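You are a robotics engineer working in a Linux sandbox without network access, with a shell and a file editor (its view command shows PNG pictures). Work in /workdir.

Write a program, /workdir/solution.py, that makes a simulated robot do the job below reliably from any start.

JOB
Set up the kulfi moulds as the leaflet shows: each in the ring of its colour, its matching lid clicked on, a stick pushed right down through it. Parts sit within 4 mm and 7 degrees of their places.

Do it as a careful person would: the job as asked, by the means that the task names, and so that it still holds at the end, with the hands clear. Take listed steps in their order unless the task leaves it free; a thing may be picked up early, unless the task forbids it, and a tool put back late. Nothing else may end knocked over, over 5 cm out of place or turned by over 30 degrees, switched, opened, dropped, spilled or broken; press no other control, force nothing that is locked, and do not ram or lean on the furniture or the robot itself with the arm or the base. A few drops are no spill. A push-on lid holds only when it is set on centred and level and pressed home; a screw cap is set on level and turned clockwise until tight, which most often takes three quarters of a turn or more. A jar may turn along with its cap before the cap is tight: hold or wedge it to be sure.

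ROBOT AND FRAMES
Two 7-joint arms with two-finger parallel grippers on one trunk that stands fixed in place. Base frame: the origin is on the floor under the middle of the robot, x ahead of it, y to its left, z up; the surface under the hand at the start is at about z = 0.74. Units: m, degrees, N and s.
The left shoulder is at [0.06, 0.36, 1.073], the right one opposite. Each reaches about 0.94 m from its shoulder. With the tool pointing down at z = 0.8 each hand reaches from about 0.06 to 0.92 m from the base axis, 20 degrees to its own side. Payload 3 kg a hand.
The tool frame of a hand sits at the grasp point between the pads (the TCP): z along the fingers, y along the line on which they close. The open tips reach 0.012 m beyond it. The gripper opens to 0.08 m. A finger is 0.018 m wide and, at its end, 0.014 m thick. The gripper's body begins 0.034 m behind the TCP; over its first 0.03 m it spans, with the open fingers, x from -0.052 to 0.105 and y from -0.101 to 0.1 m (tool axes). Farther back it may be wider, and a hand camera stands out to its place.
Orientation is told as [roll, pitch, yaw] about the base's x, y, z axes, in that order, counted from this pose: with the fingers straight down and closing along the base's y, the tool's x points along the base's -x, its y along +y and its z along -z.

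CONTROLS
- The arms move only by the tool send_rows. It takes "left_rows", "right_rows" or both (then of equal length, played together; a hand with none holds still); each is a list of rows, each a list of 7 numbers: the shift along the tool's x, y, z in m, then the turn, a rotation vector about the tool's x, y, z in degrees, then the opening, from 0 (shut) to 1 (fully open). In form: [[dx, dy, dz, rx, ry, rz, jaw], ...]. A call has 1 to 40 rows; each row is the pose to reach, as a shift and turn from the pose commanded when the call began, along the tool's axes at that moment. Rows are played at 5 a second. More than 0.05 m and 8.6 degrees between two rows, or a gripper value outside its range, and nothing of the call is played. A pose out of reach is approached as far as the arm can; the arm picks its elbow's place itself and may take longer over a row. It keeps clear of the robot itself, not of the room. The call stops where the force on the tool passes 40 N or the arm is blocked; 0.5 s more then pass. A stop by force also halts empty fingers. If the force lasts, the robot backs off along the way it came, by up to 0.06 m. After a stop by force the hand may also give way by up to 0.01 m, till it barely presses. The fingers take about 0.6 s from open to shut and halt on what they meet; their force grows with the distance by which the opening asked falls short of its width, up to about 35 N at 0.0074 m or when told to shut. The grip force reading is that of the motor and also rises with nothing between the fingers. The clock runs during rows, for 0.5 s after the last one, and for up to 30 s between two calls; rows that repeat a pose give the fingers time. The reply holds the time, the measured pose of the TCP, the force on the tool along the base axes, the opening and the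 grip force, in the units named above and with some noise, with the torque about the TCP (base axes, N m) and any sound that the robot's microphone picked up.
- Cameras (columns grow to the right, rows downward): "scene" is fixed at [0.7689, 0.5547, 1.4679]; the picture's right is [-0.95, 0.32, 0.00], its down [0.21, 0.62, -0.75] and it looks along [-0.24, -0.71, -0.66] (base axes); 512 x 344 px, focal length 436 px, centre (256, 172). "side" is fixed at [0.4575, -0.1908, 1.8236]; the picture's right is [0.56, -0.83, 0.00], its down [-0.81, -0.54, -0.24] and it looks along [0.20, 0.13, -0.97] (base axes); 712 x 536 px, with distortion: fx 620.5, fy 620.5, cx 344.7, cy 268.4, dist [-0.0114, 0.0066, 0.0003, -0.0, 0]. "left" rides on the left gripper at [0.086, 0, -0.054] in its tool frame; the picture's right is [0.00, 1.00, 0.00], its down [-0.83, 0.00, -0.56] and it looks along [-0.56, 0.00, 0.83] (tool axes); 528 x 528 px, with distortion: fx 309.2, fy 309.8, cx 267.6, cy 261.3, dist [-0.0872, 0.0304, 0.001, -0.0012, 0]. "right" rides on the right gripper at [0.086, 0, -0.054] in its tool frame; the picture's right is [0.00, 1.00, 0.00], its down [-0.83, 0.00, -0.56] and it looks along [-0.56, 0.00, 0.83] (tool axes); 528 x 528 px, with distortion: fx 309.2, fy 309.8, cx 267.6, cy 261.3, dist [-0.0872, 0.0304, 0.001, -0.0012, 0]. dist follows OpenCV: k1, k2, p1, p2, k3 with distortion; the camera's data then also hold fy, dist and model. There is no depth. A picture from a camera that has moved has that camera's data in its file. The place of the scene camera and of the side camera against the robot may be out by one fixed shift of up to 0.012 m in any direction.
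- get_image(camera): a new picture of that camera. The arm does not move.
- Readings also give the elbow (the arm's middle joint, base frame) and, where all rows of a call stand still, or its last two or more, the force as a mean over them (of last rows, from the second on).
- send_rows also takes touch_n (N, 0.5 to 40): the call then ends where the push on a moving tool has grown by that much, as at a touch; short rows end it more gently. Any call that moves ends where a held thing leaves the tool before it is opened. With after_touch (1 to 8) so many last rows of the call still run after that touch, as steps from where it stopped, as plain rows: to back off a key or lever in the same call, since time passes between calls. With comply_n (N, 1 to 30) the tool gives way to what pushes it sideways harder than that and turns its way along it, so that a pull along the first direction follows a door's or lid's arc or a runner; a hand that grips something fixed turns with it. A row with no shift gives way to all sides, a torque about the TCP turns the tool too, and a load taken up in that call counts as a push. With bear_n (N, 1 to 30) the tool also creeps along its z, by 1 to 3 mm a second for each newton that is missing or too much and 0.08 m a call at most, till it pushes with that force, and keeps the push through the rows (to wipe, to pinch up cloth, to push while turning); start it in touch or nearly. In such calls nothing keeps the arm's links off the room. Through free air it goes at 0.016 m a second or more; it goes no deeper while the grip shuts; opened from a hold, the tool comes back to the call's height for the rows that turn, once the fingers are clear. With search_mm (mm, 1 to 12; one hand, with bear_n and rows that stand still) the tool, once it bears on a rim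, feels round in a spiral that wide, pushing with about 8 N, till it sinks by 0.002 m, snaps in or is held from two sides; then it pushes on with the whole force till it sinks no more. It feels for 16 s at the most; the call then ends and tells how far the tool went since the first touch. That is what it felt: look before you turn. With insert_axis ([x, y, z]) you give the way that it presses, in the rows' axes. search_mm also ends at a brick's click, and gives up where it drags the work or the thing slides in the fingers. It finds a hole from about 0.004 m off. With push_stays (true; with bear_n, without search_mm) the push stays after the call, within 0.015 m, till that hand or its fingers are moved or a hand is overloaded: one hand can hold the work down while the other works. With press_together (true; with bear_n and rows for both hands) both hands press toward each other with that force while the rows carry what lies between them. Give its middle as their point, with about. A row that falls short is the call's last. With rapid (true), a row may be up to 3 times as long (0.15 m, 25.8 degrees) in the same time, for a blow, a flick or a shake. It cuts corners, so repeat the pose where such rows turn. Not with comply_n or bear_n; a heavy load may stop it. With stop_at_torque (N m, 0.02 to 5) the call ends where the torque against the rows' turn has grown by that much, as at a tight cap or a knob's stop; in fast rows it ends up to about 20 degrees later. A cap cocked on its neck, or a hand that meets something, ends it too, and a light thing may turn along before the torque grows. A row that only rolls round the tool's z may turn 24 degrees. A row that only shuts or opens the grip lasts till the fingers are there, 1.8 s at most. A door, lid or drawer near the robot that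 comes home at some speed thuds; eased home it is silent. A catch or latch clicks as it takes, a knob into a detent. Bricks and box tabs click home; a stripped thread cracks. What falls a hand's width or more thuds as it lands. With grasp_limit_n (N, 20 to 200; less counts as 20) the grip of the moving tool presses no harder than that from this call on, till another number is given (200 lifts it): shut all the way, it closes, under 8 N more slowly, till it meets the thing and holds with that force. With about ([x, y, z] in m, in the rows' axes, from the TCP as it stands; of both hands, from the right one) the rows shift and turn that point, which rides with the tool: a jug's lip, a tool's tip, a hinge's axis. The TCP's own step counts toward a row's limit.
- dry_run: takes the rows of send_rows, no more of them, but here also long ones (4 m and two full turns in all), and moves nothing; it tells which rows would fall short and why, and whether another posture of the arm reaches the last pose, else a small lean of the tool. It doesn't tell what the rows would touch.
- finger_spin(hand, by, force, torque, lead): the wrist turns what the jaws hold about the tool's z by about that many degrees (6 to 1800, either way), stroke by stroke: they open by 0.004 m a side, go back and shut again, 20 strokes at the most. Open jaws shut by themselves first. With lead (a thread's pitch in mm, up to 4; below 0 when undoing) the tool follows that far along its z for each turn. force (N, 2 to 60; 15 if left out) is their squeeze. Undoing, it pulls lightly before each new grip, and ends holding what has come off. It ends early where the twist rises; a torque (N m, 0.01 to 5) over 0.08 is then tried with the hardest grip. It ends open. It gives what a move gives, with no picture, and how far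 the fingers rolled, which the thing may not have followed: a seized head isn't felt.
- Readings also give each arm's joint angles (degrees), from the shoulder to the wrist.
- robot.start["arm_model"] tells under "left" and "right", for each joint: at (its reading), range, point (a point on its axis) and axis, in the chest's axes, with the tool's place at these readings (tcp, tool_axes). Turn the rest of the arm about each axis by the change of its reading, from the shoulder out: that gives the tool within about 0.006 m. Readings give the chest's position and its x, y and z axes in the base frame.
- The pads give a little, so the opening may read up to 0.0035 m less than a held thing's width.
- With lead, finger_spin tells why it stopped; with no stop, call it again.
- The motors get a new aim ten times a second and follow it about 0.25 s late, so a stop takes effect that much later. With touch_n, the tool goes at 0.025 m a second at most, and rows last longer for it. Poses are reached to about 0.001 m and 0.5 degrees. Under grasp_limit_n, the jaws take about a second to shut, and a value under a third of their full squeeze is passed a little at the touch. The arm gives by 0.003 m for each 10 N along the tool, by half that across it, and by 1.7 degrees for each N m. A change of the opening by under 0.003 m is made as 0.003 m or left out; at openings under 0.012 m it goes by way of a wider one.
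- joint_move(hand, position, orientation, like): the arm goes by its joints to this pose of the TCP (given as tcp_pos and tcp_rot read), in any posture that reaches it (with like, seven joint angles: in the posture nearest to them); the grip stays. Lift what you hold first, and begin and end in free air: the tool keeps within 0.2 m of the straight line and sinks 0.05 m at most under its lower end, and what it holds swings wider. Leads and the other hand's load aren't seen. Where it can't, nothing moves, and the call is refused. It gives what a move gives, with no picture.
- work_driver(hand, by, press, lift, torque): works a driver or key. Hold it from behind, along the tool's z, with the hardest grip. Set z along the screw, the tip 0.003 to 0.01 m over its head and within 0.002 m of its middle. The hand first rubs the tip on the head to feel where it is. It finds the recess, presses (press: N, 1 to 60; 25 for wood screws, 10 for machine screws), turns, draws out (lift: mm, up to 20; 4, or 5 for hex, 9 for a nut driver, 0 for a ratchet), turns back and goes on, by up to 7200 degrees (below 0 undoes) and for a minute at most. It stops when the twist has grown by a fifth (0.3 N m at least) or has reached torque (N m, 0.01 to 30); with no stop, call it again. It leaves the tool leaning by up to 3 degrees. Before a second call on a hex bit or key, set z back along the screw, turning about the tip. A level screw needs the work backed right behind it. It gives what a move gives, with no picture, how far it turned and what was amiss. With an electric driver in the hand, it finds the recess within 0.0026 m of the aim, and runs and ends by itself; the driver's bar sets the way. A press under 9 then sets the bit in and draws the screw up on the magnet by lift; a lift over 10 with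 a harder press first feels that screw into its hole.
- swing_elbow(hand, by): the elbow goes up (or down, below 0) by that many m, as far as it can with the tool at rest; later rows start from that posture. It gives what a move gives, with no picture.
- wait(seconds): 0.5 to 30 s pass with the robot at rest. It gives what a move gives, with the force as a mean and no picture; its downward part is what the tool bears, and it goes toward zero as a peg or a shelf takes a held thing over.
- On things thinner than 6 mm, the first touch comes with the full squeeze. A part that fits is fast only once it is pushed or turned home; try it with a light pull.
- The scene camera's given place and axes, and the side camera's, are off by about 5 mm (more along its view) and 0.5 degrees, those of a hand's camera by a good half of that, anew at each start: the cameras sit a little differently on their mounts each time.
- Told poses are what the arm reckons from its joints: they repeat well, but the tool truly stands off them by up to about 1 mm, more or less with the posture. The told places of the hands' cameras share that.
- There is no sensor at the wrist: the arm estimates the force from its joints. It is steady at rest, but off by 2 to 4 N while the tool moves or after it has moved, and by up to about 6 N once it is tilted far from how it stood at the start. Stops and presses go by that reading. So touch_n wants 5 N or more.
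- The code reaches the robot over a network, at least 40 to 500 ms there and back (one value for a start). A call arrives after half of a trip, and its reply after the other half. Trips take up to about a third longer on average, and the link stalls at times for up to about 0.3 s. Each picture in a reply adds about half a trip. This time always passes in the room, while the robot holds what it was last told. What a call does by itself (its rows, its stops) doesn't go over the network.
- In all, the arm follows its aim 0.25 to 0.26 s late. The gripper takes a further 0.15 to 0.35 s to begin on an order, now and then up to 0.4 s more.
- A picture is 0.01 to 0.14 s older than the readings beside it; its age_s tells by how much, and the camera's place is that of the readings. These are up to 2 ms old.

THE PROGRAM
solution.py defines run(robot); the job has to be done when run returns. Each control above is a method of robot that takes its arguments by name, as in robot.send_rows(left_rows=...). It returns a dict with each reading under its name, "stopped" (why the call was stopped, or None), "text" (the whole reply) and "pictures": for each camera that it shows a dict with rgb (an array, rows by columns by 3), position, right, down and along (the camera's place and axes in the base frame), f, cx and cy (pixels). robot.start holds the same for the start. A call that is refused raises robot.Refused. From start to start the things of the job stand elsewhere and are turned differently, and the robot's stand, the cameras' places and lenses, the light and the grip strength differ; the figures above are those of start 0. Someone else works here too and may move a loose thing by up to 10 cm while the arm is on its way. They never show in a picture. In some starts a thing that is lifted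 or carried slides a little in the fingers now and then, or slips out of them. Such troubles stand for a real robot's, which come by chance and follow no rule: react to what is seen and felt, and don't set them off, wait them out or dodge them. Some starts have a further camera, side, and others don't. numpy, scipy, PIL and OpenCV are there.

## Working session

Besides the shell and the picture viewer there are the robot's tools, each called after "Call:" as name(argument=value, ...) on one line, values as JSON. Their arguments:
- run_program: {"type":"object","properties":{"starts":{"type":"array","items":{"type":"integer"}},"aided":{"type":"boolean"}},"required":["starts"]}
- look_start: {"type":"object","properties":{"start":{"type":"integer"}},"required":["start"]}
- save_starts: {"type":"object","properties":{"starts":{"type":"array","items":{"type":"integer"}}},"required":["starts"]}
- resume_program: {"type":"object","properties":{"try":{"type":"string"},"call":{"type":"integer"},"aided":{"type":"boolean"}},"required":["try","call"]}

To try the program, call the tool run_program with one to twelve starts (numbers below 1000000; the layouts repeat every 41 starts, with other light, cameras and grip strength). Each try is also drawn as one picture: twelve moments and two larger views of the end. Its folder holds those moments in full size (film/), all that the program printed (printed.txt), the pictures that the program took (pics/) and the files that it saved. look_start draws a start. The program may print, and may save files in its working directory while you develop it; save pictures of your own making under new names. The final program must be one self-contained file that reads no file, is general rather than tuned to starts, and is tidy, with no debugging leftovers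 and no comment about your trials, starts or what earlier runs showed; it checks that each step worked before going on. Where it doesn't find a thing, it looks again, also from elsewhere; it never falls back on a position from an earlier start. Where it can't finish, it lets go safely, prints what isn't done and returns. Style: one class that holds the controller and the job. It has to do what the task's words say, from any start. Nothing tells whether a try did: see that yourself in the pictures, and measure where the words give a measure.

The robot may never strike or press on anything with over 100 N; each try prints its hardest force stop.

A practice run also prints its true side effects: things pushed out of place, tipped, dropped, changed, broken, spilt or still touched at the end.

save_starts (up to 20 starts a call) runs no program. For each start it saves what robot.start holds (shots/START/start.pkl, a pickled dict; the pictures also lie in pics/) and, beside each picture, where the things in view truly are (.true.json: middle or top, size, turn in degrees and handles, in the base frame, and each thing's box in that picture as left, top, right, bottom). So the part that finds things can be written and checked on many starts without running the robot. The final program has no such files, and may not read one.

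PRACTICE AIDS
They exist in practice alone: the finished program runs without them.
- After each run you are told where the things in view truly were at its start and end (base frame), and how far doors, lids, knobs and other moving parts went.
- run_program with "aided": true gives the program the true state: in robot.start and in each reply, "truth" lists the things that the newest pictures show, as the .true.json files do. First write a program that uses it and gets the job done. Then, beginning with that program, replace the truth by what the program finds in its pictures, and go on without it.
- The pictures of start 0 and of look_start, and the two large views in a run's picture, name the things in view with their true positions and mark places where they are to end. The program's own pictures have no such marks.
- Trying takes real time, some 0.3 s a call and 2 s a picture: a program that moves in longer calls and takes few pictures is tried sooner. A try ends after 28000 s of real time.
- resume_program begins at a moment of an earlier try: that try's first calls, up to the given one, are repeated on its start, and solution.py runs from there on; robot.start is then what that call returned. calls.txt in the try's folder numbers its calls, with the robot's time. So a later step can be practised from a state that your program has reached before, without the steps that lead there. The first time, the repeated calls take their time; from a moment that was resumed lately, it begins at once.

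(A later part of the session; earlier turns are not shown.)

Call:
run_program(starts=[15,16,17,26,27,28,29,30,31,32,33,34], aided=true)

```text
start 15: the program ran to its end; ended at 955 s after 577 calls; force stops 2, the hardest at 44 N; side effects: none; picture: runs/014_start15/film.png
truly, at the start (base frame, m): red mould middle [0.835, 0.181, 0.786], turned -159.0 degrees; bamboo stick middle [0.815, 0.09, 0.812], turned -90.0 degrees; yellow mould middle [0.608, 0.164, 0.786], turned 90.0 degrees; bamboo stick middle [0.815, 0.05, 0.812], turned -90.0 degrees; green mould middle [0.702, 0.297, 0.786], turned -120.0 degrees; bamboo stick middle [0.815, 0.01, 0.812], turned -90.0 degrees; blue mould middle [0.815, 0.266, 0.786], turned -86.0 degrees; bamboo stick middle [0.815, -0.03, 0.812], turned -90.0 degrees; pink mould middle [0.581, 0.334, 0.786], turned -11.0 degrees; bamboo stick middle [0.815, -0.07, 0.812], turned -90.0 degrees; purple mould middle [0.708, 0.152, 0.786], turned -118.0 degrees; bamboo stick middle [0.815, -0.11, 0.812], turned -90.0 degrees; red mould lid middle [0.581, -0.265, 0.761], turned -172.0 degrees; yellow mould lid middle [0.83, -0.162, 0.761], turned -164.0 degrees; green mould lid middle [0.706, -0.2, 0.761], turned -90.0 degrees; blue mould lid middle [0.616, -0.2, 0.761], turned -90.0 degrees
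truly, at the end (base frame, m): red mould middle [0.7, 0.058, 0.792], turned -161.0 degrees; bamboo stick middle [0.633, 0.059, 0.82], turned 64.0 degrees; yellow mould middle [0.7, -0.01, 0.792], turned 156.0 degrees; bamboo stick middle [0.632, -0.009, 0.82], turned -76.0 degrees; green mould middle [0.7, -0.077, 0.792], turned -152.0 degrees; bamboo stick middle [0.632, -0.078, 0.82], turned -66.0 degrees; blue mould middle [0.632, 0.059, 0.792], turned -114.0 degrees; bamboo stick middle [0.7, 0.059, 0.82], turned -91.0 degrees; pink mould middle [0.632, -0.009, 0.792], turned -49.0 degrees; bamboo stick middle [0.7, -0.01, 0.82], turned -104.0 degrees; purple mould middle [0.632, -0.078, 0.792], turned -112.0 degrees; bamboo stick middle [0.7, -0.077, 0.821], turned -102.0 degrees; red mould lid middle [0.7, 0.058, 0.834], turned -147.0 degrees; yellow mould lid middle [0.7, -0.01, 0.834], turned -84.0 degrees; green mould lid middle [0.7, -0.077, 0.834], turned -45.0 degrees; blue mould lid middle [0.632, 0.059, 0.834], turned -88.0 degrees
Setback: the yellow ring's mould slipped out of the fingers
Setback: the green ring's lid slipped out of the fingers
Setback: the blue ring's lid slipped out of the fingers
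Setback: the yellow ring's stick slipped out of the fingers
Setback: the purple ring's stick slipped out of the fingers
Setback: the blue ring's stick slipped out of the fingers
Setback: the fingers did not close on the blue ring's stick
Setback: the fingers did not close on the blue ring's stick
All six moulds are set up.

start 16: the program ran to its end; ended at 686 s after 448 calls; force stops 0; side effects: none; picture: runs/014_start16/film.png
truly, at the start (base frame, m): red mould middle [0.79, 0.223, 0.786], turned 74.0 degrees; bamboo stick middle [0.765, 0.14, 0.812], turned -90.0 degrees; yellow mould middle [0.55, 0.242, 0.786], turned 149.0 degrees; bamboo stick middle [0.765, 0.1, 0.812], turned -90.0 degrees; green mould middle [0.639, 0.318, 0.786], turned -99.0 degrees; bamboo stick middle [0.765, 0.06, 0.812], turned -90.0 degrees; blue mould middle [0.81, 0.311, 0.786], turned 77.0 degrees; bamboo stick middle [0.765, 0.02, 0.812], turned -90.0 degrees; pink mould middle [0.523, 0.312, 0.786], turned -107.0 degrees; bamboo stick middle [0.765, -0.02, 0.812], turned -90.0 degrees; purple mould middle [0.676, 0.195, 0.786], turned 74.0 degrees; bamboo stick middle [0.765, -0.06, 0.812], turned -90.0 degrees; red mould lid middle [0.59, -0.286, 0.761], turned 87.0 degrees; yellow mould lid middle [0.72, -0.115, 0.761], turned -13.0 degrees; green mould lid middle [0.631, -0.129, 0.761], turned -175.0 degrees; blue mould lid middle [0.542, -0.141, 0.761], turned 75.0 degrees
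truly, at the end (base frame, m): red mould middle [0.651, 0.108, 0.792], turned 82.0 degrees; bamboo stick middle [0.583, 0.107, 0.82], turned -92.0 degrees; yellow mould middle [0.65, 0.041, 0.792], turned 126.0 degrees; bamboo stick middle [0.583, 0.039, 0.82], turned -78.0 degrees; green mould middle [0.651, -0.028, 0.792], turned -121.0 degrees; bamboo stick middle [0.583, -0.028, 0.82], turned -88.0 degrees; blue mould middle [0.583, 0.107, 0.792], turned 46.0 degrees; bamboo stick middle [0.651, 0.108, 0.82], turned -92.0 degrees; pink mould middle [0.583, 0.039, 0.792], turned -135.0 degrees; bamboo stick middle [0.651, 0.041, 0.82], turned -92.0 degrees; purple mould middle [0.583, -0.028, 0.792], turned 95.0 degrees; bamboo stick middle [0.651, -0.028, 0.82], turned -102.0 degrees; red mould lid middle [0.651, 0.108, 0.834], turned 115.0 degrees; yellow mould lid middle [0.65, 0.041, 0.834], turned 24.0 degrees; green mould lid middle [0.651, -0.028, 0.834], turned 137.0 degrees; blue mould lid middle [0.583, 0.107, 0.834], turned 84.0 degrees
Setback: the green ring's mould slipped out of the fingers
Setback: the green ring's lid slipped out of the fingers
All six moulds are set up.

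start 17: the program ran to its end; ended at 1501 s after 849 calls; force stops 3, the hardest at 102 N; side effects: none; picture: runs/014_start17/film.png
truly, at the start (base frame, m): red mould middle [0.777, 0.113, 0.786], turned 116.0 degrees; bamboo stick middle [0.766, 0.04, 0.811], turned -90.0 degrees; yellow mould middle [0.537, 0.124, 0.786], turned 133.0 degrees; bamboo stick middle [0.766, 0.0, 0.811], turned -90.0 degrees; green mould middle [0.646, 0.228, 0.786], turned 54.0 degrees; bamboo stick middle [0.766, -0.04, 0.811], turned -90.0 degrees; blue mould middle [0.793, 0.19, 0.786], turned -38.0 degrees; bamboo stick middle [0.766, -0.08, 0.811], turned -90.0 degrees; pink mould middle [0.543, 0.219, 0.786], turned -148.0 degrees; bamboo stick middle [0.766, -0.12, 0.811], turned -90.0 degrees; purple mould middle [0.633, 0.084, 0.786], turned 179.0 degrees; bamboo stick middle [0.766, -0.16, 0.811], turned -90.0 degrees; red mould lid middle [0.566, -0.34, 0.761], turned -90.0 degrees; yellow mould lid middle [0.726, -0.233, 0.761], turned -152.0 degrees; green mould lid middle [0.643, -0.235, 0.761], turned 145.0 degrees; blue mould lid middle [0.566, -0.25, 0.761], turned -90.0 degrees
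truly, at the end (base frame, m): red mould middle [0.65, 0.009, 0.792], turned 127.0 degrees; bamboo stick middle [0.582, 0.008, 0.82], turned -102.0 degrees; yellow mould middle [0.65, -0.06, 0.792], turned -8.0 degrees; bamboo stick middle [0.582, -0.059, 0.82], turned -76.0 degrees; green mould middle [0.65, -0.126, 0.795], turned 9.0 degrees; bamboo stick middle [0.582, -0.128, 0.82], turned 130.0 degrees; blue mould middle [0.583, 0.008, 0.792], turned -65.0 degrees; bamboo stick middle [0.419, -0.109, 0.742], turned 33.0 degrees; pink mould middle [0.582, -0.059, 0.792], turned -170.0 degrees; bamboo stick middle [0.65, -0.06, 0.82], turned -102.0 degrees; purple mould middle [0.582, -0.128, 0.792], turned -150.0 degrees; bamboo stick middle [0.646, -0.132, 0.822], turned -108.0 degrees; red mould lid middle [0.65, 0.009, 0.834], turned -48.0 degrees; yellow mould lid middle [0.65, -0.06, 0.834], turned -117.0 degrees; green mould lid middle [0.645, -0.134, 0.835], turned 89.0 degrees; blue mould lid middle [0.583, 0.008, 0.834], turned -74.0 degrees
Setback: the green ring's mould slipped out of the fingers
Setback: the yellow ring's mould slipped out of the fingers
Setback: the blue ring's mould slipped out of the fingers
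Setback: the blue ring's lid slipped out of the fingers
Setback: the blue ring's lid slipped out of the fingers
Setback: the red ring's stick slipped out of the fingers
Setback: the arm was stopped on its way
Setback: the arm was stopped on its way
Setback: the arm was stopped on its way
Setback: the fingers did not close on the red ring's stick
Setback: the fingers did not close on the red ring's stick
Setback: the fingers did not close on the red ring's stick
Setback: the fingers did not close on the red ring's stick
Setback: the fingers did not close on the red ring's stick
Setback: the fingers did not close on the red ring's stick
Setback: the fingers did not close on the red ring's stick
Setback: the fingers did not close on the red ring's stick
Setback: the fingers did not close on the red ring's stick
Setback: the fingers did not close on the red ring's stick
Setback: the fingers did not close on the red ring's stick
Setback: the fingers did not close on the red ring's stick
Setback: the fingers did not close on the red ring's stick
Setback: the fingers did not close on the red ring's stick
Setback: the fingers did not close on the red ring's stick
Setback: the purple ring's stick slipped out of the fingers
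Setback: the green ring's mould was not found

start 26: the program ran to its end; ended at 857 s after 519 calls; force stops 0; side effects: none; picture: runs/014_start26/film.png
truly, at the start (base frame, m): red mould middle [0.796, 0.18, 0.786], turned -90.0 degrees; bamboo stick middle [0.815, 0.09, 0.812], turned -90.0 degrees; yellow mould middle [0.573, 0.208, 0.786], turned -176.0 degrees; bamboo stick middle [0.815, 0.05, 0.812], turned -90.0 degrees; green mould middle [0.718, 0.32, 0.786], turned 75.0 degrees; bamboo stick middle [0.815, 0.01, 0.812], turned -90.0 degrees; blue mould middle [0.827, 0.279, 0.786], turned 113.0 degrees; bamboo stick middle [0.815, -0.03, 0.812], turned -90.0 degrees; pink mould middle [0.616, 0.27, 0.786], turned -90.0 degrees; bamboo stick middle [0.815, -0.07, 0.812], turned -90.0 degrees; purple mould middle [0.68, 0.229, 0.786], turned 14.0 degrees; bamboo stick middle [0.815, -0.11, 0.812], turned -90.0 degrees; red mould lid middle [0.616, -0.29, 0.761], turned -90.0 degrees; yellow mould lid middle [0.781, -0.2, 0.761], turned -23.0 degrees; green mould lid middle [0.692, -0.208, 0.761], turned -111.0 degrees; blue mould lid middle [0.616, -0.2, 0.761], turned -90.0 degrees
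truly, at the end (base frame, m): red mould middle [0.7, 0.059, 0.792], turned -112.0 degrees; bamboo stick middle [0.632, 0.059, 0.82], turned -102.0 degrees; yellow mould middle [0.701, -0.009, 0.792], turned 133.0 degrees; bamboo stick middle [0.632, -0.009, 0.82], turned -76.0 degrees; green mould middle [0.7, -0.077, 0.792], turned 55.0 degrees; bamboo stick middle [0.631, -0.078, 0.82], turned -42.0 degrees; blue mould middle [0.632, 0.059, 0.792], turned 83.0 degrees; bamboo stick middle [0.7, 0.059, 0.82], turned -92.0 degrees; pink mould middle [0.632, -0.009, 0.792], turned -116.0 degrees; bamboo stick middle [0.7, -0.009, 0.82], turned -104.0 degrees; purple mould middle [0.632, -0.078, 0.792], turned -7.0 degrees; bamboo stick middle [0.7, -0.077, 0.82], turned -113.0 degrees; red mould lid middle [0.7, 0.059, 0.834], turned -51.0 degrees; yellow mould lid middle [0.701, -0.009, 0.834], turned -44.0 degrees; green mould lid middle [0.7, -0.077, 0.834], turned -140.0 degrees; blue mould lid middle [0.632, 0.059, 0.834], turned -89.0 degrees
Setback: the purple ring's mould slipped out of the fingers
Setback: the pink ring's mould slipped out of the fingers
Setback: the green ring's stick slipped out of the fingers
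Setback: the purple ring's stick slipped out of the fingers
All six moulds are set up.

start 27: the program ran to its end; ended at 849 s after 519 calls; force stops 0; side effects: none; picture: runs/014_start27/film.png
truly, at the start (base frame, m): red mould middle [0.746, 0.23, 0.786], turned -90.0 degrees; bamboo stick middle [0.765, 0.14, 0.812], turned -90.0 degrees; yellow mould middle [0.523, 0.229, 0.786], turned -75.0 degrees; bamboo stick middle [0.765, 0.1, 0.812], turned -90.0 degrees; green mould middle [0.65, 0.368, 0.786], turned 160.0 degrees; bamboo stick middle [0.765, 0.06, 0.812], turned -90.0 degrees; blue mould middle [0.727, 0.36, 0.786], turned -2.0 degrees; bamboo stick middle [0.765, 0.02, 0.812], turned -90.0 degrees; pink mould middle [0.573, 0.384, 0.786], turned -7.0 degrees; bamboo stick middle [0.765, -0.02, 0.812], turned -90.0 degrees; purple mould middle [0.681, 0.255, 0.786], turned -68.0 degrees; bamboo stick middle [0.765, -0.06, 0.812], turned -90.0 degrees; red mould lid middle [0.527, -0.226, 0.761], turned 34.0 degrees; yellow mould lid middle [0.798, -0.129, 0.761], turned 9.0 degrees; green mould lid middle [0.656, -0.15, 0.761], turned -90.0 degrees; blue mould lid middle [0.566, -0.15, 0.761], turned -90.0 degrees
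truly, at the end (base frame, m): red mould middle [0.651, 0.109, 0.792], turned -111.0 degrees; bamboo stick middle [0.583, 0.108, 0.82], turned -92.0 degrees; yellow mould middle [0.65, 0.04, 0.792], turned -93.0 degrees; bamboo stick middle [0.583, 0.041, 0.82], turned -79.0 degrees; green mould middle [0.651, -0.027, 0.792], turned 132.0 degrees; bamboo stick middle [0.583, -0.028, 0.82], turned -88.0 degrees; blue mould middle [0.583, 0.108, 0.792], turned -43.0 degrees; bamboo stick middle [0.651, 0.109, 0.82], turned -92.0 degrees; pink mould middle [0.583, 0.041, 0.792], turned -46.0 degrees; bamboo stick middle [0.65, 0.04, 0.82], turned -92.0 degrees; purple mould middle [0.583, -0.028, 0.792], turned -89.0 degrees; bamboo stick middle [0.651, -0.027, 0.82], turned -101.0 degrees; red mould lid middle [0.651, 0.109, 0.834], turned 64.0 degrees; yellow mould lid middle [0.65, 0.04, 0.834], turned 71.0 degrees; green mould lid middle [0.651, -0.027, 0.834], turned -126.0 degrees; blue mould lid middle [0.583, 0.108, 0.834], turned -80.0 degrees
Setback: the red ring's lid slipped out of the fingers
All six moulds are set up.

start 28: the program ran to its end; ended at 947 s after 532 calls; force stops 0; side effects: none; picture: runs/014_start28/film.png
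truly, at the start (base frame, m): red mould middle [0.797, 0.231, 0.786], turned 2.0 degrees; bamboo stick middle [0.765, 0.14, 0.812], turned -90.0 degrees; yellow mould middle [0.545, 0.22, 0.786], turned 5.0 degrees; bamboo stick middle [0.765, 0.1, 0.812], turned -90.0 degrees; green mould middle [0.648, 0.345, 0.786], turned 47.0 degrees; bamboo stick middle [0.765, 0.06, 0.812], turned -90.0 degrees; blue mould middle [0.761, 0.317, 0.786], turned -1.0 degrees; bamboo stick middle [0.765, 0.02, 0.812], turned -90.0 degrees; pink mould middle [0.536, 0.376, 0.786], turned 11.0 degrees; bamboo stick middle [0.765, -0.02, 0.812], turned -90.0 degrees; purple mould middle [0.683, 0.19, 0.786], turned 70.0 degrees; bamboo stick middle [0.765, -0.06, 0.812], turned -90.0 degrees; red mould lid middle [0.566, -0.24, 0.761], turned -90.0 degrees; yellow mould lid middle [0.758, -0.114, 0.761], turned -40.0 degrees; green mould lid middle [0.663, -0.167, 0.761], turned -133.0 degrees; blue mould lid middle [0.537, -0.137, 0.761], turned 111.0 degrees
truly, at the end (base frame, m): red mould middle [0.65, 0.108, 0.792], turned 11.0 degrees; bamboo stick middle [0.583, 0.109, 0.82], turned -47.0 degrees; yellow mould middle [0.651, 0.04, 0.792], turned -16.0 degrees; bamboo stick middle [0.583, 0.041, 0.82], turned 148.0 degrees; green mould middle [0.65, -0.027, 0.792], turned 15.0 degrees; bamboo stick middle [0.582, -0.027, 0.82], turned -78.0 degrees; blue mould middle [0.583, 0.109, 0.792], turned -31.0 degrees; bamboo stick middle [0.65, 0.108, 0.82], turned -64.0 degrees; pink mould middle [0.583, 0.041, 0.792], turned -27.0 degrees; bamboo stick middle [0.651, 0.04, 0.82], turned -96.0 degrees; purple mould middle [0.582, -0.027, 0.792], turned 101.0 degrees; bamboo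 stick middle [0.65, -0.027, 0.82], turned -103.0 degrees; red mould lid middle [0.65, 0.108, 0.834], turned -71.0 degrees; yellow mould lid middle [0.651, 0.04, 0.834], turned -41.0 degrees; green mould lid middle [0.65, -0.027, 0.834], turned -154.0 degrees; blue mould lid middle [0.583, 0.109, 0.834], turned 120.0 degrees
Setback: the red ring's stick slipped out of the fingers
Setback: the purple ring's stick slipped out of the fingers
Setback: the pink ring's stick slipped out of the fingers
Setback: the blue ring's stick slipped out of the fingers
All six moulds are set up.

start 29: the program ran to its end; ended at 1504 s after 778 calls; force stops 0; side effects: none; picture: runs/014_start29/film.png
truly, at the start (base frame, m): red mould middle [0.784, 0.075, 0.786], turned 36.0 degrees; bamboo stick middle [0.766, -0.01, 0.811], turned -90.0 degrees; yellow mould middle [0.59, 0.099, 0.786], turned 10.0 degrees; bamboo stick middle [0.766, -0.05, 0.811], turned -90.0 degrees; green mould middle [0.653, 0.144, 0.786], turned -177.0 degrees; bamboo stick middle [0.766, -0.09, 0.811], turned -90.0 degrees; blue mould middle [0.775, 0.15, 0.786], turned -62.0 degrees; bamboo stick middle [0.766, -0.13, 0.811], turned -90.0 degrees; pink mould middle [0.542, 0.195, 0.786], turned -104.0 degrees; bamboo stick middle [0.766, -0.17, 0.811], turned -90.0 degrees; purple mould middle [0.694, 0.056, 0.786], turned -89.0 degrees; bamboo stick middle [0.766, -0.21, 0.811], turned -90.0 degrees; red mould lid middle [0.612, -0.46, 0.761], turned 4.0 degrees; yellow mould lid middle [0.744, -0.28, 0.761], turned 111.0 degrees; green mould lid middle [0.636, -0.302, 0.761], turned -86.0 degrees; blue mould lid middle [0.523, -0.322, 0.761], turned -103.0 degrees
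truly, at the end (base frame, m): red mould middle [0.65, -0.042, 0.792], turned 37.0 degrees; bamboo stick middle [0.582, -0.043, 0.82], turned -102.0 degrees; yellow mould middle [0.65, -0.11, 0.792], turned 1.0 degrees; bamboo stick middle [0.582, -0.11, 0.82], turned -102.0 degrees; green mould middle [0.65, -0.178, 0.792], turned 150.0 degrees; bamboo stick middle [0.582, -0.178, 0.821], turned -124.0 degrees; blue mould middle [0.582, -0.043, 0.792], turned 98.0 degrees; bamboo stick middle [0.65, -0.042, 0.82], turned -101.0 degrees; pink mould middle [0.582, -0.109, 0.792], turned -125.0 degrees; bamboo stick middle [0.487, 0.028, 0.742], turned -177.0 degrees; purple mould middle [0.582, -0.178, 0.792], turned -87.0 degrees; bamboo stick middle [0.65, -0.178, 0.82], turned -112.0 degrees; red mould lid middle [0.65, -0.042, 0.834], turned 56.0 degrees; yellow mould lid middle [0.65, -0.11, 0.834], turned 131.0 degrees; green mould lid middle [0.65, -0.178, 0.834], turned -122.0 degrees; blue mould lid middle [0.582, -0.043, 0.834], turned -72.0 degrees
Setback: the blue ring's mould slipped out of the fingers
Setback: the purple ring's lid slipped out of the fingers
Setback: the yellow ring's stick slipped out of the fingers
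Setback: no hand can get at the yellow ring's stick
Setback: the yellow ring's stick slipped out of the fingers

start 30: the program ran to its end; ended at 847 s after 495 calls; force stops 0; side effects: none; picture: runs/014_start30/film.png
truly, at the start (base frame, m): red mould middle [0.775, 0.153, 0.786], turned 61.0 degrees; bamboo stick middle [0.815, 0.09, 0.812], turned -90.0 degrees; yellow mould middle [0.616, 0.18, 0.786], turned -90.0 degrees; bamboo stick middle [0.815, 0.05, 0.812], turned -90.0 degrees; green mould middle [0.7, 0.277, 0.786], turned -85.0 degrees; bamboo stick middle [0.815, 0.01, 0.812], turned -90.0 degrees; blue mould middle [0.777, 0.229, 0.786], turned -104.0 degrees; bamboo stick middle [0.815, -0.03, 0.812], turned -90.0 degrees; pink mould middle [0.611, 0.246, 0.786], turned 20.0 degrees; bamboo stick middle [0.815, -0.07, 0.812], turned -90.0 degrees; purple mould middle [0.706, 0.18, 0.786], turned -90.0 degrees; bamboo stick middle [0.815, -0.11, 0.812], turned -90.0 degrees; red mould lid middle [0.616, -0.29, 0.761], turned -90.0 degrees; yellow mould lid middle [0.849, -0.203, 0.761], turned -70.0 degrees; green mould lid middle [0.716, -0.168, 0.761], turned 107.0 degrees; blue mould lid middle [0.612, -0.175, 0.761], turned 13.0 degrees
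truly, at the end (base frame, m): red mould middle [0.701, 0.059, 0.792], turned 68.0 degrees; bamboo stick middle [0.631, 0.058, 0.82], turned -102.0 degrees; yellow mould middle [0.699, -0.009, 0.792], turned -78.0 degrees; bamboo stick middle [0.632, -0.01, 0.82], turned -76.0 degrees; green mould middle [0.701, -0.078, 0.792], turned -114.0 degrees; bamboo stick middle [0.631, -0.078, 0.82], turned -103.0 degrees; blue mould middle [0.631, 0.058, 0.792], turned -133.0 degrees; bamboo stick middle [0.701, 0.059, 0.82], turned -102.0 degrees; pink mould middle [0.632, -0.01, 0.792], turned -11.0 degrees; bamboo stick middle [0.699, -0.009, 0.82], turned -68.0 degrees; purple mould middle [0.631, -0.078, 0.792], turned -105.0 degrees; bamboo stick middle [0.701, -0.078, 0.82], turned 68.0 degrees; red mould lid middle [0.701, 0.059, 0.834], turned -62.0 degrees; yellow mould lid middle [0.699, -0.009, 0.834], turned -80.0 degrees; green mould lid middle [0.701, -0.078, 0.834], turned 50.0 degrees; blue mould lid middle [0.631, 0.058, 0.834], turned 4.0 degrees
Setback: the green ring's stick slipped out of the fingers
Setback: the yellow ring's stick slipped out of the fingers
Setback: the blue ring's stick slipped out of the fingers
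All six moulds are set up.

start 31: the program ran to its end; ended at 874 s after 462 calls; force stops 0; side effects: none; picture: runs/014_start31/film.png
truly, at the start (base frame, m): red mould middle [0.808, 0.11, 0.786], turned -20.0 degrees; bamboo stick middle [0.766, 0.04, 0.811], turned -90.0 degrees; yellow mould middle [0.566, 0.13, 0.786], turned -90.0 degrees; bamboo stick middle [0.766, 0.0, 0.811], turned -90.0 degrees; green mould middle [0.673, 0.284, 0.786], turned -28.0 degrees; bamboo stick middle [0.766, -0.04, 0.811], turned -90.0 degrees; blue mould middle [0.779, 0.245, 0.786], turned 146.0 degrees; bamboo stick middle [0.766, -0.08, 0.811], turned -90.0 degrees; pink mould middle [0.555, 0.285, 0.786], turned 39.0 degrees; bamboo stick middle [0.766, -0.12, 0.811], turned -90.0 degrees; purple mould middle [0.658, 0.186, 0.786], turned -158.0 degrees; bamboo stick middle [0.766, -0.16, 0.811], turned -90.0 degrees; red mould lid middle [0.566, -0.34, 0.761], turned -90.0 degrees; yellow mould lid middle [0.746, -0.25, 0.761], turned -90.0 degrees; green mould lid middle [0.667, -0.23, 0.761], turned -47.0 degrees; blue mould lid middle [0.544, -0.263, 0.761], turned 112.0 degrees
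truly, at the end (base frame, m): red mould middle [0.65, 0.009, 0.792], turned -71.0 degrees; bamboo stick middle [0.583, 0.008, 0.82], turned -102.0 degrees; yellow mould middle [0.651, -0.059, 0.792], turned -105.0 degrees; bamboo stick middle [0.582, -0.059, 0.82], turned -103.0 degrees; green mould middle [0.651, -0.127, 0.792], turned -69.0 degrees; bamboo stick middle [0.582, -0.127, 0.82], turned -103.0 degrees; blue mould middle [0.583, 0.008, 0.792], turned 116.0 degrees; bamboo stick middle [0.65, 0.009, 0.82], turned -103.0 degrees; pink mould middle [0.582, -0.059, 0.792], turned 14.0 degrees; bamboo stick middle [0.651, -0.059, 0.82], turned -120.0 degrees; purple mould middle [0.582, -0.127, 0.792], turned -177.0 degrees; bamboo stick middle [0.651, -0.127, 0.82], turned -113.0 degrees; red mould lid middle [0.65, 0.009, 0.834], turned -50.0 degrees; yellow mould lid middle [0.651, -0.059, 0.834], turned -114.0 degrees; green mould lid middle [0.651, -0.127, 0.834], turned -97.0 degrees; blue mould lid middle [0.583, 0.008, 0.834], turned 122.0 degrees
Setback: the red ring's mould slipped out of the fingers
Setback: the yellow ring's stick slipped out of the fingers
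Setback: no hand can get at the yellow ring's stick
Setback: no hand can get at the yellow ring's stick
Setback: no hand can get at the yellow ring's stick
Setback: no hand can get at the yellow ring's stick
Setback: no hand can get at the yellow ring's stick
All six moulds are set up.

start 32: the program ran to its end; ended at 899 s after 449 calls; force stops 0; side effects: none; picture: runs/014_start32/film.png
truly, at the start (base frame, m): red mould middle [0.749, 0.092, 0.786], turned -145.0 degrees; bamboo stick middle [0.765, 0.04, 0.812], turned -90.0 degrees; yellow mould middle [0.581, 0.138, 0.786], turned -179.0 degrees; bamboo stick middle [0.765, 0.0, 0.812], turned -90.0 degrees; green mould middle [0.645, 0.274, 0.786], turned -149.0 degrees; bamboo stick middle [0.765, -0.04, 0.812], turned -90.0 degrees; blue mould middle [0.753, 0.254, 0.786], turned -163.0 degrees; bamboo stick middle [0.765, -0.08, 0.812], turned -90.0 degrees; pink mould middle [0.545, 0.204, 0.786], turned -20.0 degrees; bamboo stick middle [0.765, -0.12, 0.812], turned -90.0 degrees; purple mould middle [0.647, 0.107, 0.786], turned -106.0 degrees; bamboo stick middle [0.765, -0.16, 0.812], turned -90.0 degrees; red mould lid middle [0.599, -0.409, 0.761], turned 176.0 degrees; yellow mould lid middle [0.769, -0.209, 0.761], turned -69.0 degrees; green mould lid middle [0.656, -0.25, 0.761], turned -90.0 degrees; blue mould lid middle [0.574, -0.308, 0.761], turned -20.0 degrees
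truly, at the end (base frame, m): red mould middle [0.651, 0.008, 0.792], turned -156.0 degrees; bamboo stick middle [0.583, 0.007, 0.82], turned -102.0 degrees; yellow mould middle [0.651, -0.059, 0.792], turned 168.0 degrees; bamboo stick middle [0.583, -0.059, 0.82], turned -105.0 degrees; green mould middle [0.65, -0.127, 0.792], turned -178.0 degrees; bamboo stick middle [0.582, -0.129, 0.82], turned -104.0 degrees; blue mould middle [0.583, 0.008, 0.792], turned 165.0 degrees; bamboo stick middle [0.651, 0.008, 0.82], turned -105.0 degrees; pink mould middle [0.583, -0.059, 0.792], turned -41.0 degrees; bamboo stick middle [0.651, -0.059, 0.82], turned -104.0 degrees; purple mould middle [0.582, -0.129, 0.792], turned -107.0 degrees; bamboo stick middle [0.65, -0.127, 0.82], turned -114.0 degrees; red mould lid middle [0.651, 0.008, 0.834], turned -145.0 degrees; yellow mould lid middle [0.651, -0.059, 0.834], turned 18.0 degrees; green mould lid middle [0.65, -0.127, 0.834], turned -170.0 degrees; blue mould lid middle [0.583, 0.008, 0.834], turned 13.0 degrees
Setback: the green ring's lid slipped out of the fingers
Setback: the purple ring's lid slipped out of the fingers
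All six moulds are set up.

start 33: the program ran to its end; ended at 1263 s after 642 calls; force stops 0; side effects: none; picture: runs/014_start33/film.png
truly, at the start (base frame, m): red mould middle [0.767, 0.099, 0.786], turned -96.0 degrees; bamboo stick middle [0.765, 0.04, 0.812], turned -90.0 degrees; yellow mould middle [0.566, 0.13, 0.786], turned -90.0 degrees; bamboo stick middle [0.765, 0.0, 0.812], turned -90.0 degrees; green mould middle [0.657, 0.264, 0.786], turned -19.0 degrees; bamboo stick middle [0.765, -0.04, 0.812], turned -90.0 degrees; blue mould middle [0.79, 0.277, 0.786], turned -28.0 degrees; bamboo stick middle [0.765, -0.08, 0.812], turned -90.0 degrees; pink mould middle [0.533, 0.208, 0.786], turned 129.0 degrees; bamboo stick middle [0.765, -0.12, 0.812], turned -90.0 degrees; purple mould middle [0.64, 0.191, 0.786], turned -176.0 degrees; bamboo stick middle [0.765, -0.16, 0.812], turned -90.0 degrees; red mould lid middle [0.566, -0.34, 0.761], turned -90.0 degrees; yellow mould lid middle [0.76, -0.215, 0.761], turned -40.0 degrees; green mould lid middle [0.663, -0.216, 0.761], turned -136.0 degrees; blue mould lid middle [0.583, -0.275, 0.761], turned 172.0 degrees
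truly, at the end (base frame, m): red mould middle [0.653, 0.009, 0.792], turned -82.0 degrees; bamboo stick middle [0.584, 0.008, 0.82], turned -141.0 degrees; yellow mould middle [0.652, -0.059, 0.792], turned -101.0 degrees; bamboo stick middle [0.585, -0.059, 0.82], turned -104.0 degrees; green mould middle [0.652, -0.127, 0.792], turned -88.0 degrees; bamboo stick middle [0.584, -0.127, 0.82], turned -103.0 degrees; blue mould middle [0.584, 0.008, 0.792], turned -56.0 degrees; bamboo stick middle [0.653, 0.009, 0.82], turned 12.0 degrees; pink mould middle [0.585, -0.059, 0.792], turned 108.0 degrees; bamboo stick middle [0.652, -0.059, 0.82], turned -178.0 degrees; purple mould middle [0.584, -0.127, 0.792], turned 163.0 degrees; bamboo stick middle [0.652, -0.127, 0.82], turned -112.0 degrees; red mould lid middle [0.653, 0.009, 0.834], turned -66.0 degrees; yellow mould lid middle [0.652, -0.059, 0.834], turned -49.0 degrees; green mould lid middle [0.652, -0.127, 0.834], turned 153.0 degrees; blue mould lid middle [0.584, 0.008, 0.834], turned -178.0 degrees
Setback: the purple ring's lid slipped out of the fingers
Setback: the yellow ring's stick slipped out of the fingers
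Setback: the arm fell short
Setback: the arm fell short
Setback: the arm fell short
Setback: the arm fell short
Setback: the hand met something on its way to the yellow ring's stick
Setback: the arm fell short
Setback: the arm fell short
Setback: the arm fell short
Setback: the arm fell short
Setback: the hand met something on its way to the yellow ring's stick
Setback: the hand met something on its way to the yellow ring's stick
Setback: the hand met something on its way to the yellow ring's stick
Setback: the hand met something on its way to the yellow ring's stick
Setback: the hand met something on its way to the yellow ring's stick
Setback: the hand met something on its way to the yellow ring's stick
Setback: the hand met something on its way to the yellow ring's stick
Setback: the hand met something on its way to the yellow ring's stick
Setback: the hand met something on its way to the yellow ring's stick
Setback: the hand met something on its way to the yellow ring's stick
Setback: the hand met something on its way to the yellow ring's stick
Setback: the hand met something on its way to the yellow ring's stick
Setback: the fingers did not close on the red ring's stick
Setback: the red ring's stick slipped out of the fingers
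Setback: the blue ring's stick slipped out of the fingers
All six moulds are set up.

start 34: the program ran to its end; ended at 1501 s after 814 calls; force stops 0; side effects: none; picture: runs/014_start34/film.png
truly, at the start (base frame, m): red mould middle [0.803, 0.064, 0.786], turned 166.0 degrees; bamboo stick middle [0.815, -0.01, 0.812], turned -90.0 degrees; yellow mould middle [0.616, 0.08, 0.786], turned -90.0 degrees; bamboo stick middle [0.815, -0.05, 0.812], turned -90.0 degrees; green mould middle [0.72, 0.159, 0.786], turned -139.0 degrees; bamboo stick middle [0.815, -0.09, 0.812], turned -90.0 degrees; blue mould middle [0.831, 0.239, 0.786], turned 111.0 degrees; bamboo stick middle [0.815, -0.13, 0.812], turned -90.0 degrees; pink mould middle [0.632, 0.199, 0.786], turned -7.0 degrees; bamboo stick middle [0.815, -0.17, 0.812], turned -90.0 degrees; purple mould middle [0.685, 0.065, 0.786], turned -141.0 degrees; bamboo stick middle [0.815, -0.21, 0.812], turned -90.0 degrees; red mould lid middle [0.616, -0.39, 0.761], turned -90.0 degrees; yellow mould lid middle [0.809, -0.262, 0.761], turned 158.0 degrees; green mould lid middle [0.686, -0.29, 0.761], turned 158.0 degrees; blue mould lid middle [0.593, -0.309, 0.761], turned -103.0 degrees
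truly, at the end (base frame, m): red mould middle [0.7, -0.041, 0.792], turned 158.0 degrees; bamboo stick middle [0.816, -0.01, 0.811], turned -90.0 degrees; yellow mould middle [0.7, -0.11, 0.792], turned -78.0 degrees; bamboo stick middle [0.816, -0.05, 0.811], turned -90.0 degrees; green mould middle [0.702, -0.177, 0.795], turned 74.0 degrees; bamboo stick middle [0.816, -0.09, 0.811], turned -90.0 degrees; blue mould middle [0.632, -0.041, 0.792], turned 79.0 degrees; bamboo stick middle [0.816, -0.13, 0.812], turned -92.0 degrees; pink mould middle [0.632, -0.11, 0.792], turned -32.0 degrees; bamboo stick middle [0.7, -0.109, 0.82], turned -113.0 degrees; purple mould middle [0.632, -0.178, 0.792], turned -150.0 degrees; bamboo stick middle [0.498, 0.159, 0.742], turned -29.0 degrees; red mould lid middle [0.7, -0.041, 0.834], turned -49.0 degrees; yellow mould lid middle [0.7, -0.11, 0.834], turned 179.0 degrees; green mould lid middle [0.701, -0.188, 0.834], turned 108.0 degrees; blue mould lid middle [0.632, -0.041, 0.834], turned -134.0 degrees
Setback: the green ring's mould slipped out of the fingers
Setback: the pink ring's mould slipped out of the fingers
Setback: the blue ring's lid slipped out of the fingers
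Setback: the green ring's stick slipped out of the fingers
Setback: the place for the green ring's stick was not as expected
Setback: the green ring's mould was not found
Setback: the green ring's mould was not found
Setback: the red ring's stick slipped out of the fingers
Setback: the red ring's stick was not found
```

```bash
cd /workdir; L=runs/014_start17/log.txt; n=$(grep -n "DROPPED red ring's stick" $L | cut -d: -f1); sed -n "$n,+75p" $L | sed "s/ring's //; s/the force on the tool//" | cut -c1-215
```

```text
 765.2 DROPPED red stick [0.7207, -0.0428, 0.9932, 36.1997, 0.2]
 767.3  send r 5 [0.7207, -0.0428, 0.9932] [36.2, 0.2] F [-0.7, 1.3, -2.0] w 0.0 22.3 q [19.0, 38.0, 10.0, 75.0, -6.0, 67.0, -7.0]    
 767.3 SETBACK the red stick slipped out of the fingers
 770.1  send r 11 [0.7157, -0.0274, 0.9391] [105.6, -0.1] F [-1.0, 0.8, -1.2] w 0.0798 0.1 q [12.0, 43.0, 20.0, 77.0, -16.0, 63.0, -71.0]    
 770.1  look 119 right
 773.4  send r 12 [0.722, -0.0422, 0.9789] [25.4, 0.1] F [-0.9, 1.3, -1.0] w 0.0798 0.0 q [20.0, 39.0, 7.0, 75.0, -5.0, 66.0, 3.0]    
 773.4  look 120 right
 776.8  send r 12 [0.7298, -0.0567, 0.9388] [-54.5, 0.3] F [0.3, 1.1, -0.3] w 0.0798 0.1 q [29.0, 41.0, -6.0, 77.0, 4.0, 61.0, 77.0]    
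 776.8  look 121 right
SEARCHED red stick loose [0.6924, -0.0197, 0.8009] lean 37 az 140 err [0.4, 0.3, 0.9] true tilt 37 10s
PLAN red stick right BASE depth 0.025 aside 0.0 yaw -50 tilt 0 pitch 144 rev  3.9s
 783.4  send r 4 [0.6702, -0.0012, 0.9452] [-49.8, -0.1] F [-0.5, 1.4, -0.6] w 0.022 0.1 q [34.0, 35.0, -4.0, 86.0, 3.0, 58.0, 78.0]    
 783.4  look 122 right
SIGHT True support 1.00 red stick loose [0.6906, -0.0198, 0.8007] lean 144 az -41 err [-1.4, 0.2, 0.7] true tilt 37
 785.7  send r 6 [0.6681, -0.0005, 0.8837] [-49.3, -0.2] F [0.3, 1.5, -0.9] w 0.022 0.1 q [34.0, 40.0, -4.0, 88.0, 3.0, 52.0, 78.0]    
 785.7  look 123 right
SIGHT False support 0.00 red stick lost [0.6906, -0.0198, 0.8007] lean 144 az -41 err [-1.4, 0.2, 0.7] true tilt 37
  CHANGED loose [0.6626, 0.0045, 0.851] -> red stick lost [0.6906, -0.0198, 0.8007] lean 144 az -41 err [-1.4, 0.2, 0.7] true tilt 37
 787.1  send r 3 [0.6677, -0.0007, 0.9131] [-49.3, -0.2] F [1.4, 0.8, -1.3] w 0.08 0.0 q [34.0, 37.0, -4.0, 88.0, 3.0, 55.0, 78.0]    
 788.6  send r 4 [0.7053, -0.029, 0.9392] [-31.9, -0.1] F [-0.5, 0.4, -1.8] w 0.08 0.1 q [28.0, 39.0, -2.0, 81.0, 1.0, 60.0, 58.0]    
 788.6  look 124 right
 792.0  send r 12 [0.6917, -0.0177, 0.9793] [48.6, 0.2] F [0.9, 0.6, -0.8] w 0.08 0.0 q [19.0, 36.0, 12.0, 81.0, -8.0, 64.0, -16.0]    
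 792.0  look 125 right
 795.3  send r 12 [0.6804, -0.0063, 0.939] [128.3, -0.0] F [0.7, 0.3, -0.5] w 0.08 0.1 q [10.0, 40.0, 25.0, 84.0, -18.0, 60.0, -89.0]    
 795.3  look 126 right
SEARCHED red stick loose [0.6924, -0.0196, 0.8004] lean 37 az 140 err [0.4, 0.4, 0.4] true tilt 37 10s
PLAN red stick right BASE depth 0.025 aside 0.0 yaw 130 tilt 0 pitch 216 rev  5.3s
 802.4  send r 2 [0.6696, -0.0009, 0.9439] [130.0, 0.3] F [-0.1, 0.9, -0.8] w 0.022 0.1 q [10.0, 38.0, 26.0, 86.0, -18.0, 60.0, -90.0]    
 802.4  look 127 right
SIGHT True support 0.96 red stick loose [0.6921, -0.0196, 0.8007] lean 143 az -40 err [0.1, 0.4, 0.7] true tilt 37
 804.3  send r 5 [0.6695, -0.0009, 0.8835] [130.6, -0.1] F [-1.2, 0.9, -1.4] w 0.022 0.0 q [11.0, 43.0, 24.0, 88.0, -20.0, 54.0, -89.0]    
 804.3  look 128 right
SIGHT True support 0.90 red stick loose [0.6923, -0.0195, 0.8012] lean 143 az -39 err [0.3, 0.5, 1.2] true tilt 37
 810.0  send r 24 [0.6706, -0.0002, 0.8454] [130.6, -0.1] F [-0.3, 0.5, 4.8] w 0.022 0.6 q [12.0, 46.0, 23.0, 87.0, -22.0, 51.0, -88.0]  7.0  
 812.1  send r 5 [0.6705, 0.0008, 0.8458] [130.6, -0.3] F [-1.1, 2.6, 7.7] w 0.004 29.3 q [12.0, 46.0, 23.0, 87.0, -22.0, 50.0, -88.0]    
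 814.1  send r 7 [0.6701, -0.0003, 0.8809] [130.6, -0.1] F [1.0, 1.0, -1.7] w 0.004 29.1 q [11.0, 43.0, 24.0, 87.0, -20.0, 54.0, -89.0] foot [0.6655, 0.0051, 0.8865]   
HANDOVER
 816.3  send r 6 [0.6694, -0.0006, 0.9946] [130.6, -0.1] F [0.4, 1.0, -0.8] w 0.004 29.0 q [10.0, 35.0, 27.0, 84.0, -17.0, 65.0, -91.0] foot [0.6648, 0.0048, 1.0002]   
 819.7  send r 14 [0.4703, 0.0004, 0.9942] [89.8, 84.9] F [-0.2, 0.3, -1.3] w 0.004 29.1 q [-43.0, 23.0, 69.0, 139.0, 99.0, 55.0, -154.0] foot [0.4703, -0.0046, 1.0017]   
 821.0  send r 3 [0.4702, -0.0001, 0.9499] [90.1, 85.1] F [0.1, -0.9, -3.0] w 0.004 28.9 q [-37.0, 32.0, 62.0, 137.0, 97.0, 52.0, -160.0] foot [0.4702, -0.0051, 0.9574]   
 824.7  send l 15 [0.517, 0.1888, 1.0238] [-106.7, 22.0] F [-0.7, -2.0, -1.2] w 0.08 0.0 q [22.0, -6.0, -8.0, 134.0, 26.0, 56.0, -108.0]    
 826.4  send l 5 [0.5478, 0.1201, 1.0165] [-135.0, 28.2] F [-2.8, 0.9, -0.5] w 0.08 0.0 q [23.0, 10.0, -5.0, 114.0, 27.0, 72.0, -130.0]    
 826.4  look 129 left
OFFERED 1 support 0.78 red stick held [0.4697, 0.0426, 0.9182] lean 132 az 89 err [-0.3, -0.4, 1.2] true tilt 48
 830.2  send l 11 [0.4708, 0.1562, 0.9482] [-89.9, 84.7] F [-2.3, -2.3, 0.0] w 0.0215 0.1 q [9.0, 12.0, -8.0, 144.0, 89.0, 86.0, -156.0]    
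 832.1  send l 7 [0.4707, 0.1547, 0.8412] [-90.0, 84.5] F [-3.2, -2.4, 7.3] w 0.0215 0.0 q [8.0, 30.0, -6.0, 138.0, 92.0, 87.0, -168.0]   STOP stopped in row 7 (left hand):  passed its limit at 72 N (the readings ar
 832.1 SETBACK the arm was stopped on its way
HANDOVER
 834.2  send l 6 [0.4701, 0.1554, 0.948] [-89.9, 84.7] F [-2.4, -2.7, -1.3] w 0.0215 0.0 q [8.0, 12.0, -7.0, 145.0, 89.0, 86.0, -156.0]    
 837.3  send l 12 [0.4217, 0.3637, 1.0189] [-26.6, 24.8] F [0.0, -2.6, -1.0] w 0.0215 0.0 q [-18.0, -41.0, 18.0, 168.0, 42.0, 36.0, -60.0]    
 839.2  send l 6 [0.3996, 0.4502, 1.0502] [0.0, 0.1] F [-0.6, -2.3, -1.4] w 0.0215 0.1 q [-42.0, -38.0, 26.0, 154.0, 17.0, 62.0, -29.0]    
 840.7 PARKED left [8.0, 30.0, -6.0, 138.0, 92.0, 87.0, -168.0] -> [-19.0, -34.0, 4.0, 155.0, 2.0, 59.0, -17.0] [0.4, 0.45, 1.0502, 0.0005, 0.1]  
 841.8  send r 2 [0.4704, 0.0001, 0.9712] [90.0, 85.2] F [0.3, -0.3, -0.8] w 0.004 29.3 q [-39.0, 28.0, 65.0, 138.0, 98.0, 54.0, -157.0] foot [0.4695, -0.0038, 0.9808]   
 845.1  send r 12 [0.4199, -0.3184, 1.0274] [26.6, 24.9] F [-0.1, -0.9, -0.8] w 0.004 28.6 q [-43.0, -60.0, 49.0, 165.0, 69.0, 58.0, -69.0] foot [0.4252, -0.3147, 1.0355]   
 847.0  send r 6 [0.3993, -0.4493, 1.0505] [-0.2, 0.0] F [-1.9, 0.0, -1.4] w 0.004 29.3 q [-70.0, -53.0, 50.0, 152.0, 40.0, 74.0, -48.0] foot [0.4086, -0.4484, 1.0552]   
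 849.3 PARKED right [-37.0, 32.0, 62.0, 137.0, 97.0, 52.0, -160.0] -> [-19.0, -34.0, 4.0, 155.0, 3.0, 60.0, -17.0] [0.3999, -0.45, 1.0501, -0.1, 0.0]  
 852.5  send r 12 [0.4494, -0.1319, 0.9936] [63.7, 59.9] F [-0.3, 0.5, -2.0] w 0.004 28.5 q [101.0, -58.0, -78.0, 167.0, 29.0, -20.0, -88.0] foot [0.4488, -0.131, 1.0039]   
 854.4  send r 6 [0.469, -0.0001, 0.9718] [89.7, 85.2] F [-0.5, 0.0, -2.0] w 0.004 28.8 q [122.0, -90.0, -99.0, 147.0, 8.0, 1.0, -106.0] foot [0.4681, -0.004, 0.9814]   
 855.4  send r 2 [0.4702, -0.0001, 0.9506] [90.2, 85.2] F [-0.2, 1.6, -1.5] w 0.004 29.1 q [122.0, -92.0, -102.0, 146.0, 7.0, 2.0, -108.0] foot [0.4693, -0.004, 0.9602]   
 859.1  send l 15 [0.516, 0.1897, 1.0261] [-106.7, 22.3] F [-3.2, 0.7, -1.1] w 0.08 0.0 q [22.0, -6.0, -8.0, 134.0, 26.0, 56.0, -108.0]    
 860.8  send l 5 [0.5475, 0.121, 1.0182] [-134.9, 28.4] F [-1.7, 0.5, -1.0] w 0.08 0.0 q [23.0, 10.0, -5.0, 114.0, 27.0, 73.0, -129.0]    
 860.8  look 130 left
OFFERED 1 support 0.79 red stick held [0.4705, 0.0436, 0.9192] lean 131 az 90 err [0.5, 0.6, 1.2] true tilt 48
 863.9  send l 11 [0.4718, 0.1565, 0.9476] [-89.8, 84.8] F [-0.9, -2.1, 0.9] w 0.0217 0.0 q [9.0, 12.0, -8.0, 144.0, 90.0, 86.0, -157.0]    
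 865.8  send l 7 [0.4713, 0.1561, 0.8414] [-90.0, 84.5] F [-1.4, -1.3, -0.9] w 0.0217 0.0 q [8.0, 30.0, -6.0, 138.0, 92.0, 87.0, -167.0]   STOP stopped in row 7 (left hand):  passed its limit at 102 N (the readings 
 865.8 SETBACK the arm was stopped on its way
HANDOVER
 868.0  send l 6 [0.4703, 0.1579, 0.9476] [-90.0, 85.0] F [-1.9, -2.7, 0.2] w 0.0217 0.0 q [7.0, 12.0, -7.0, 145.0, 89.0, 86.0, -157.0]    
 871.1  send l 12 [0.4221, 0.3644, 1.02] [-26.6, 24.9] F [-1.4, -2.0, 0.0] w 0.0217 0.1 q [-18.0, -41.0, 18.0, 168.0, 42.0, 36.0, -61.0]    
 872.9  send l 6 [0.3989, 0.4496, 1.0495] [0.1, -0.1] F [-0.2, -1.2, -0.6] w 0.0217 0.0 q [-42.0, -38.0, 26.0, 154.0, 17.0, 62.0, -29.0]    
 874.4 PARKED left [8.0, 30.0, -6.0, 138.0, 92.0, 87.0, -167.0] -> [-19.0, -34.0, 4.0, 155.0, 2.0, 59.0, -17.0] [0.4005, 0.4503, 1.0504, 0.101, 0.3]  
 875.5  send r 2 [0.4711, -0.0003, 0.9714] [90.2, 85.2] F [-1.6, 0.2, -2.7] w 0.004 29.4 q [122.0, -90.0, -100.0, 146.0, 8.0, 2.0, -106.0] foot [0.4707, -0.0034, 0.9814]   
 879.4  send r 12 [0.4211, -0.3168, 1.0273] [26.5, 25.1] F [-1.9, 0.9, 0.1] w 0.004 28.6 q [3.0, -41.0, 3.0, 170.0, 22.0, 29.0, -38.0] foot [0.4272, -0.3132, 1.035]   
 881.2  send r 6 [0.3994, -0.4505, 1.0507] [0.0, 0.2] F [-0.8, 1.0, -1.3] w 0.004 29.1 q [-21.0, -35.0, 6.0, 155.0, 4.0, 60.0, -18.0] foot [0.409, -0.4501, 1.0547]   
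 881.2 PARKED right [122.0, -92.0, -102.0, 145.0, 7.0, 2.0, -108.0] -> [-21.0, -35.0, 6.0, 155.0, 4.0, 60.0, -18.0] [0.3994, -0.4505, 1.0507, 0.0, 0.2]  
 884.5  send r 12 [0.4493, -0.1318, 0.9943] [63.6, 59.8] F [-0.1, -0.5, -0.2] w 0.004 29.2 q [102.0, -60.0, -76.0, 165.0, 39.0, -21.0, -98.0] foot [0.4495, -0.1303, 1.0046]   
```

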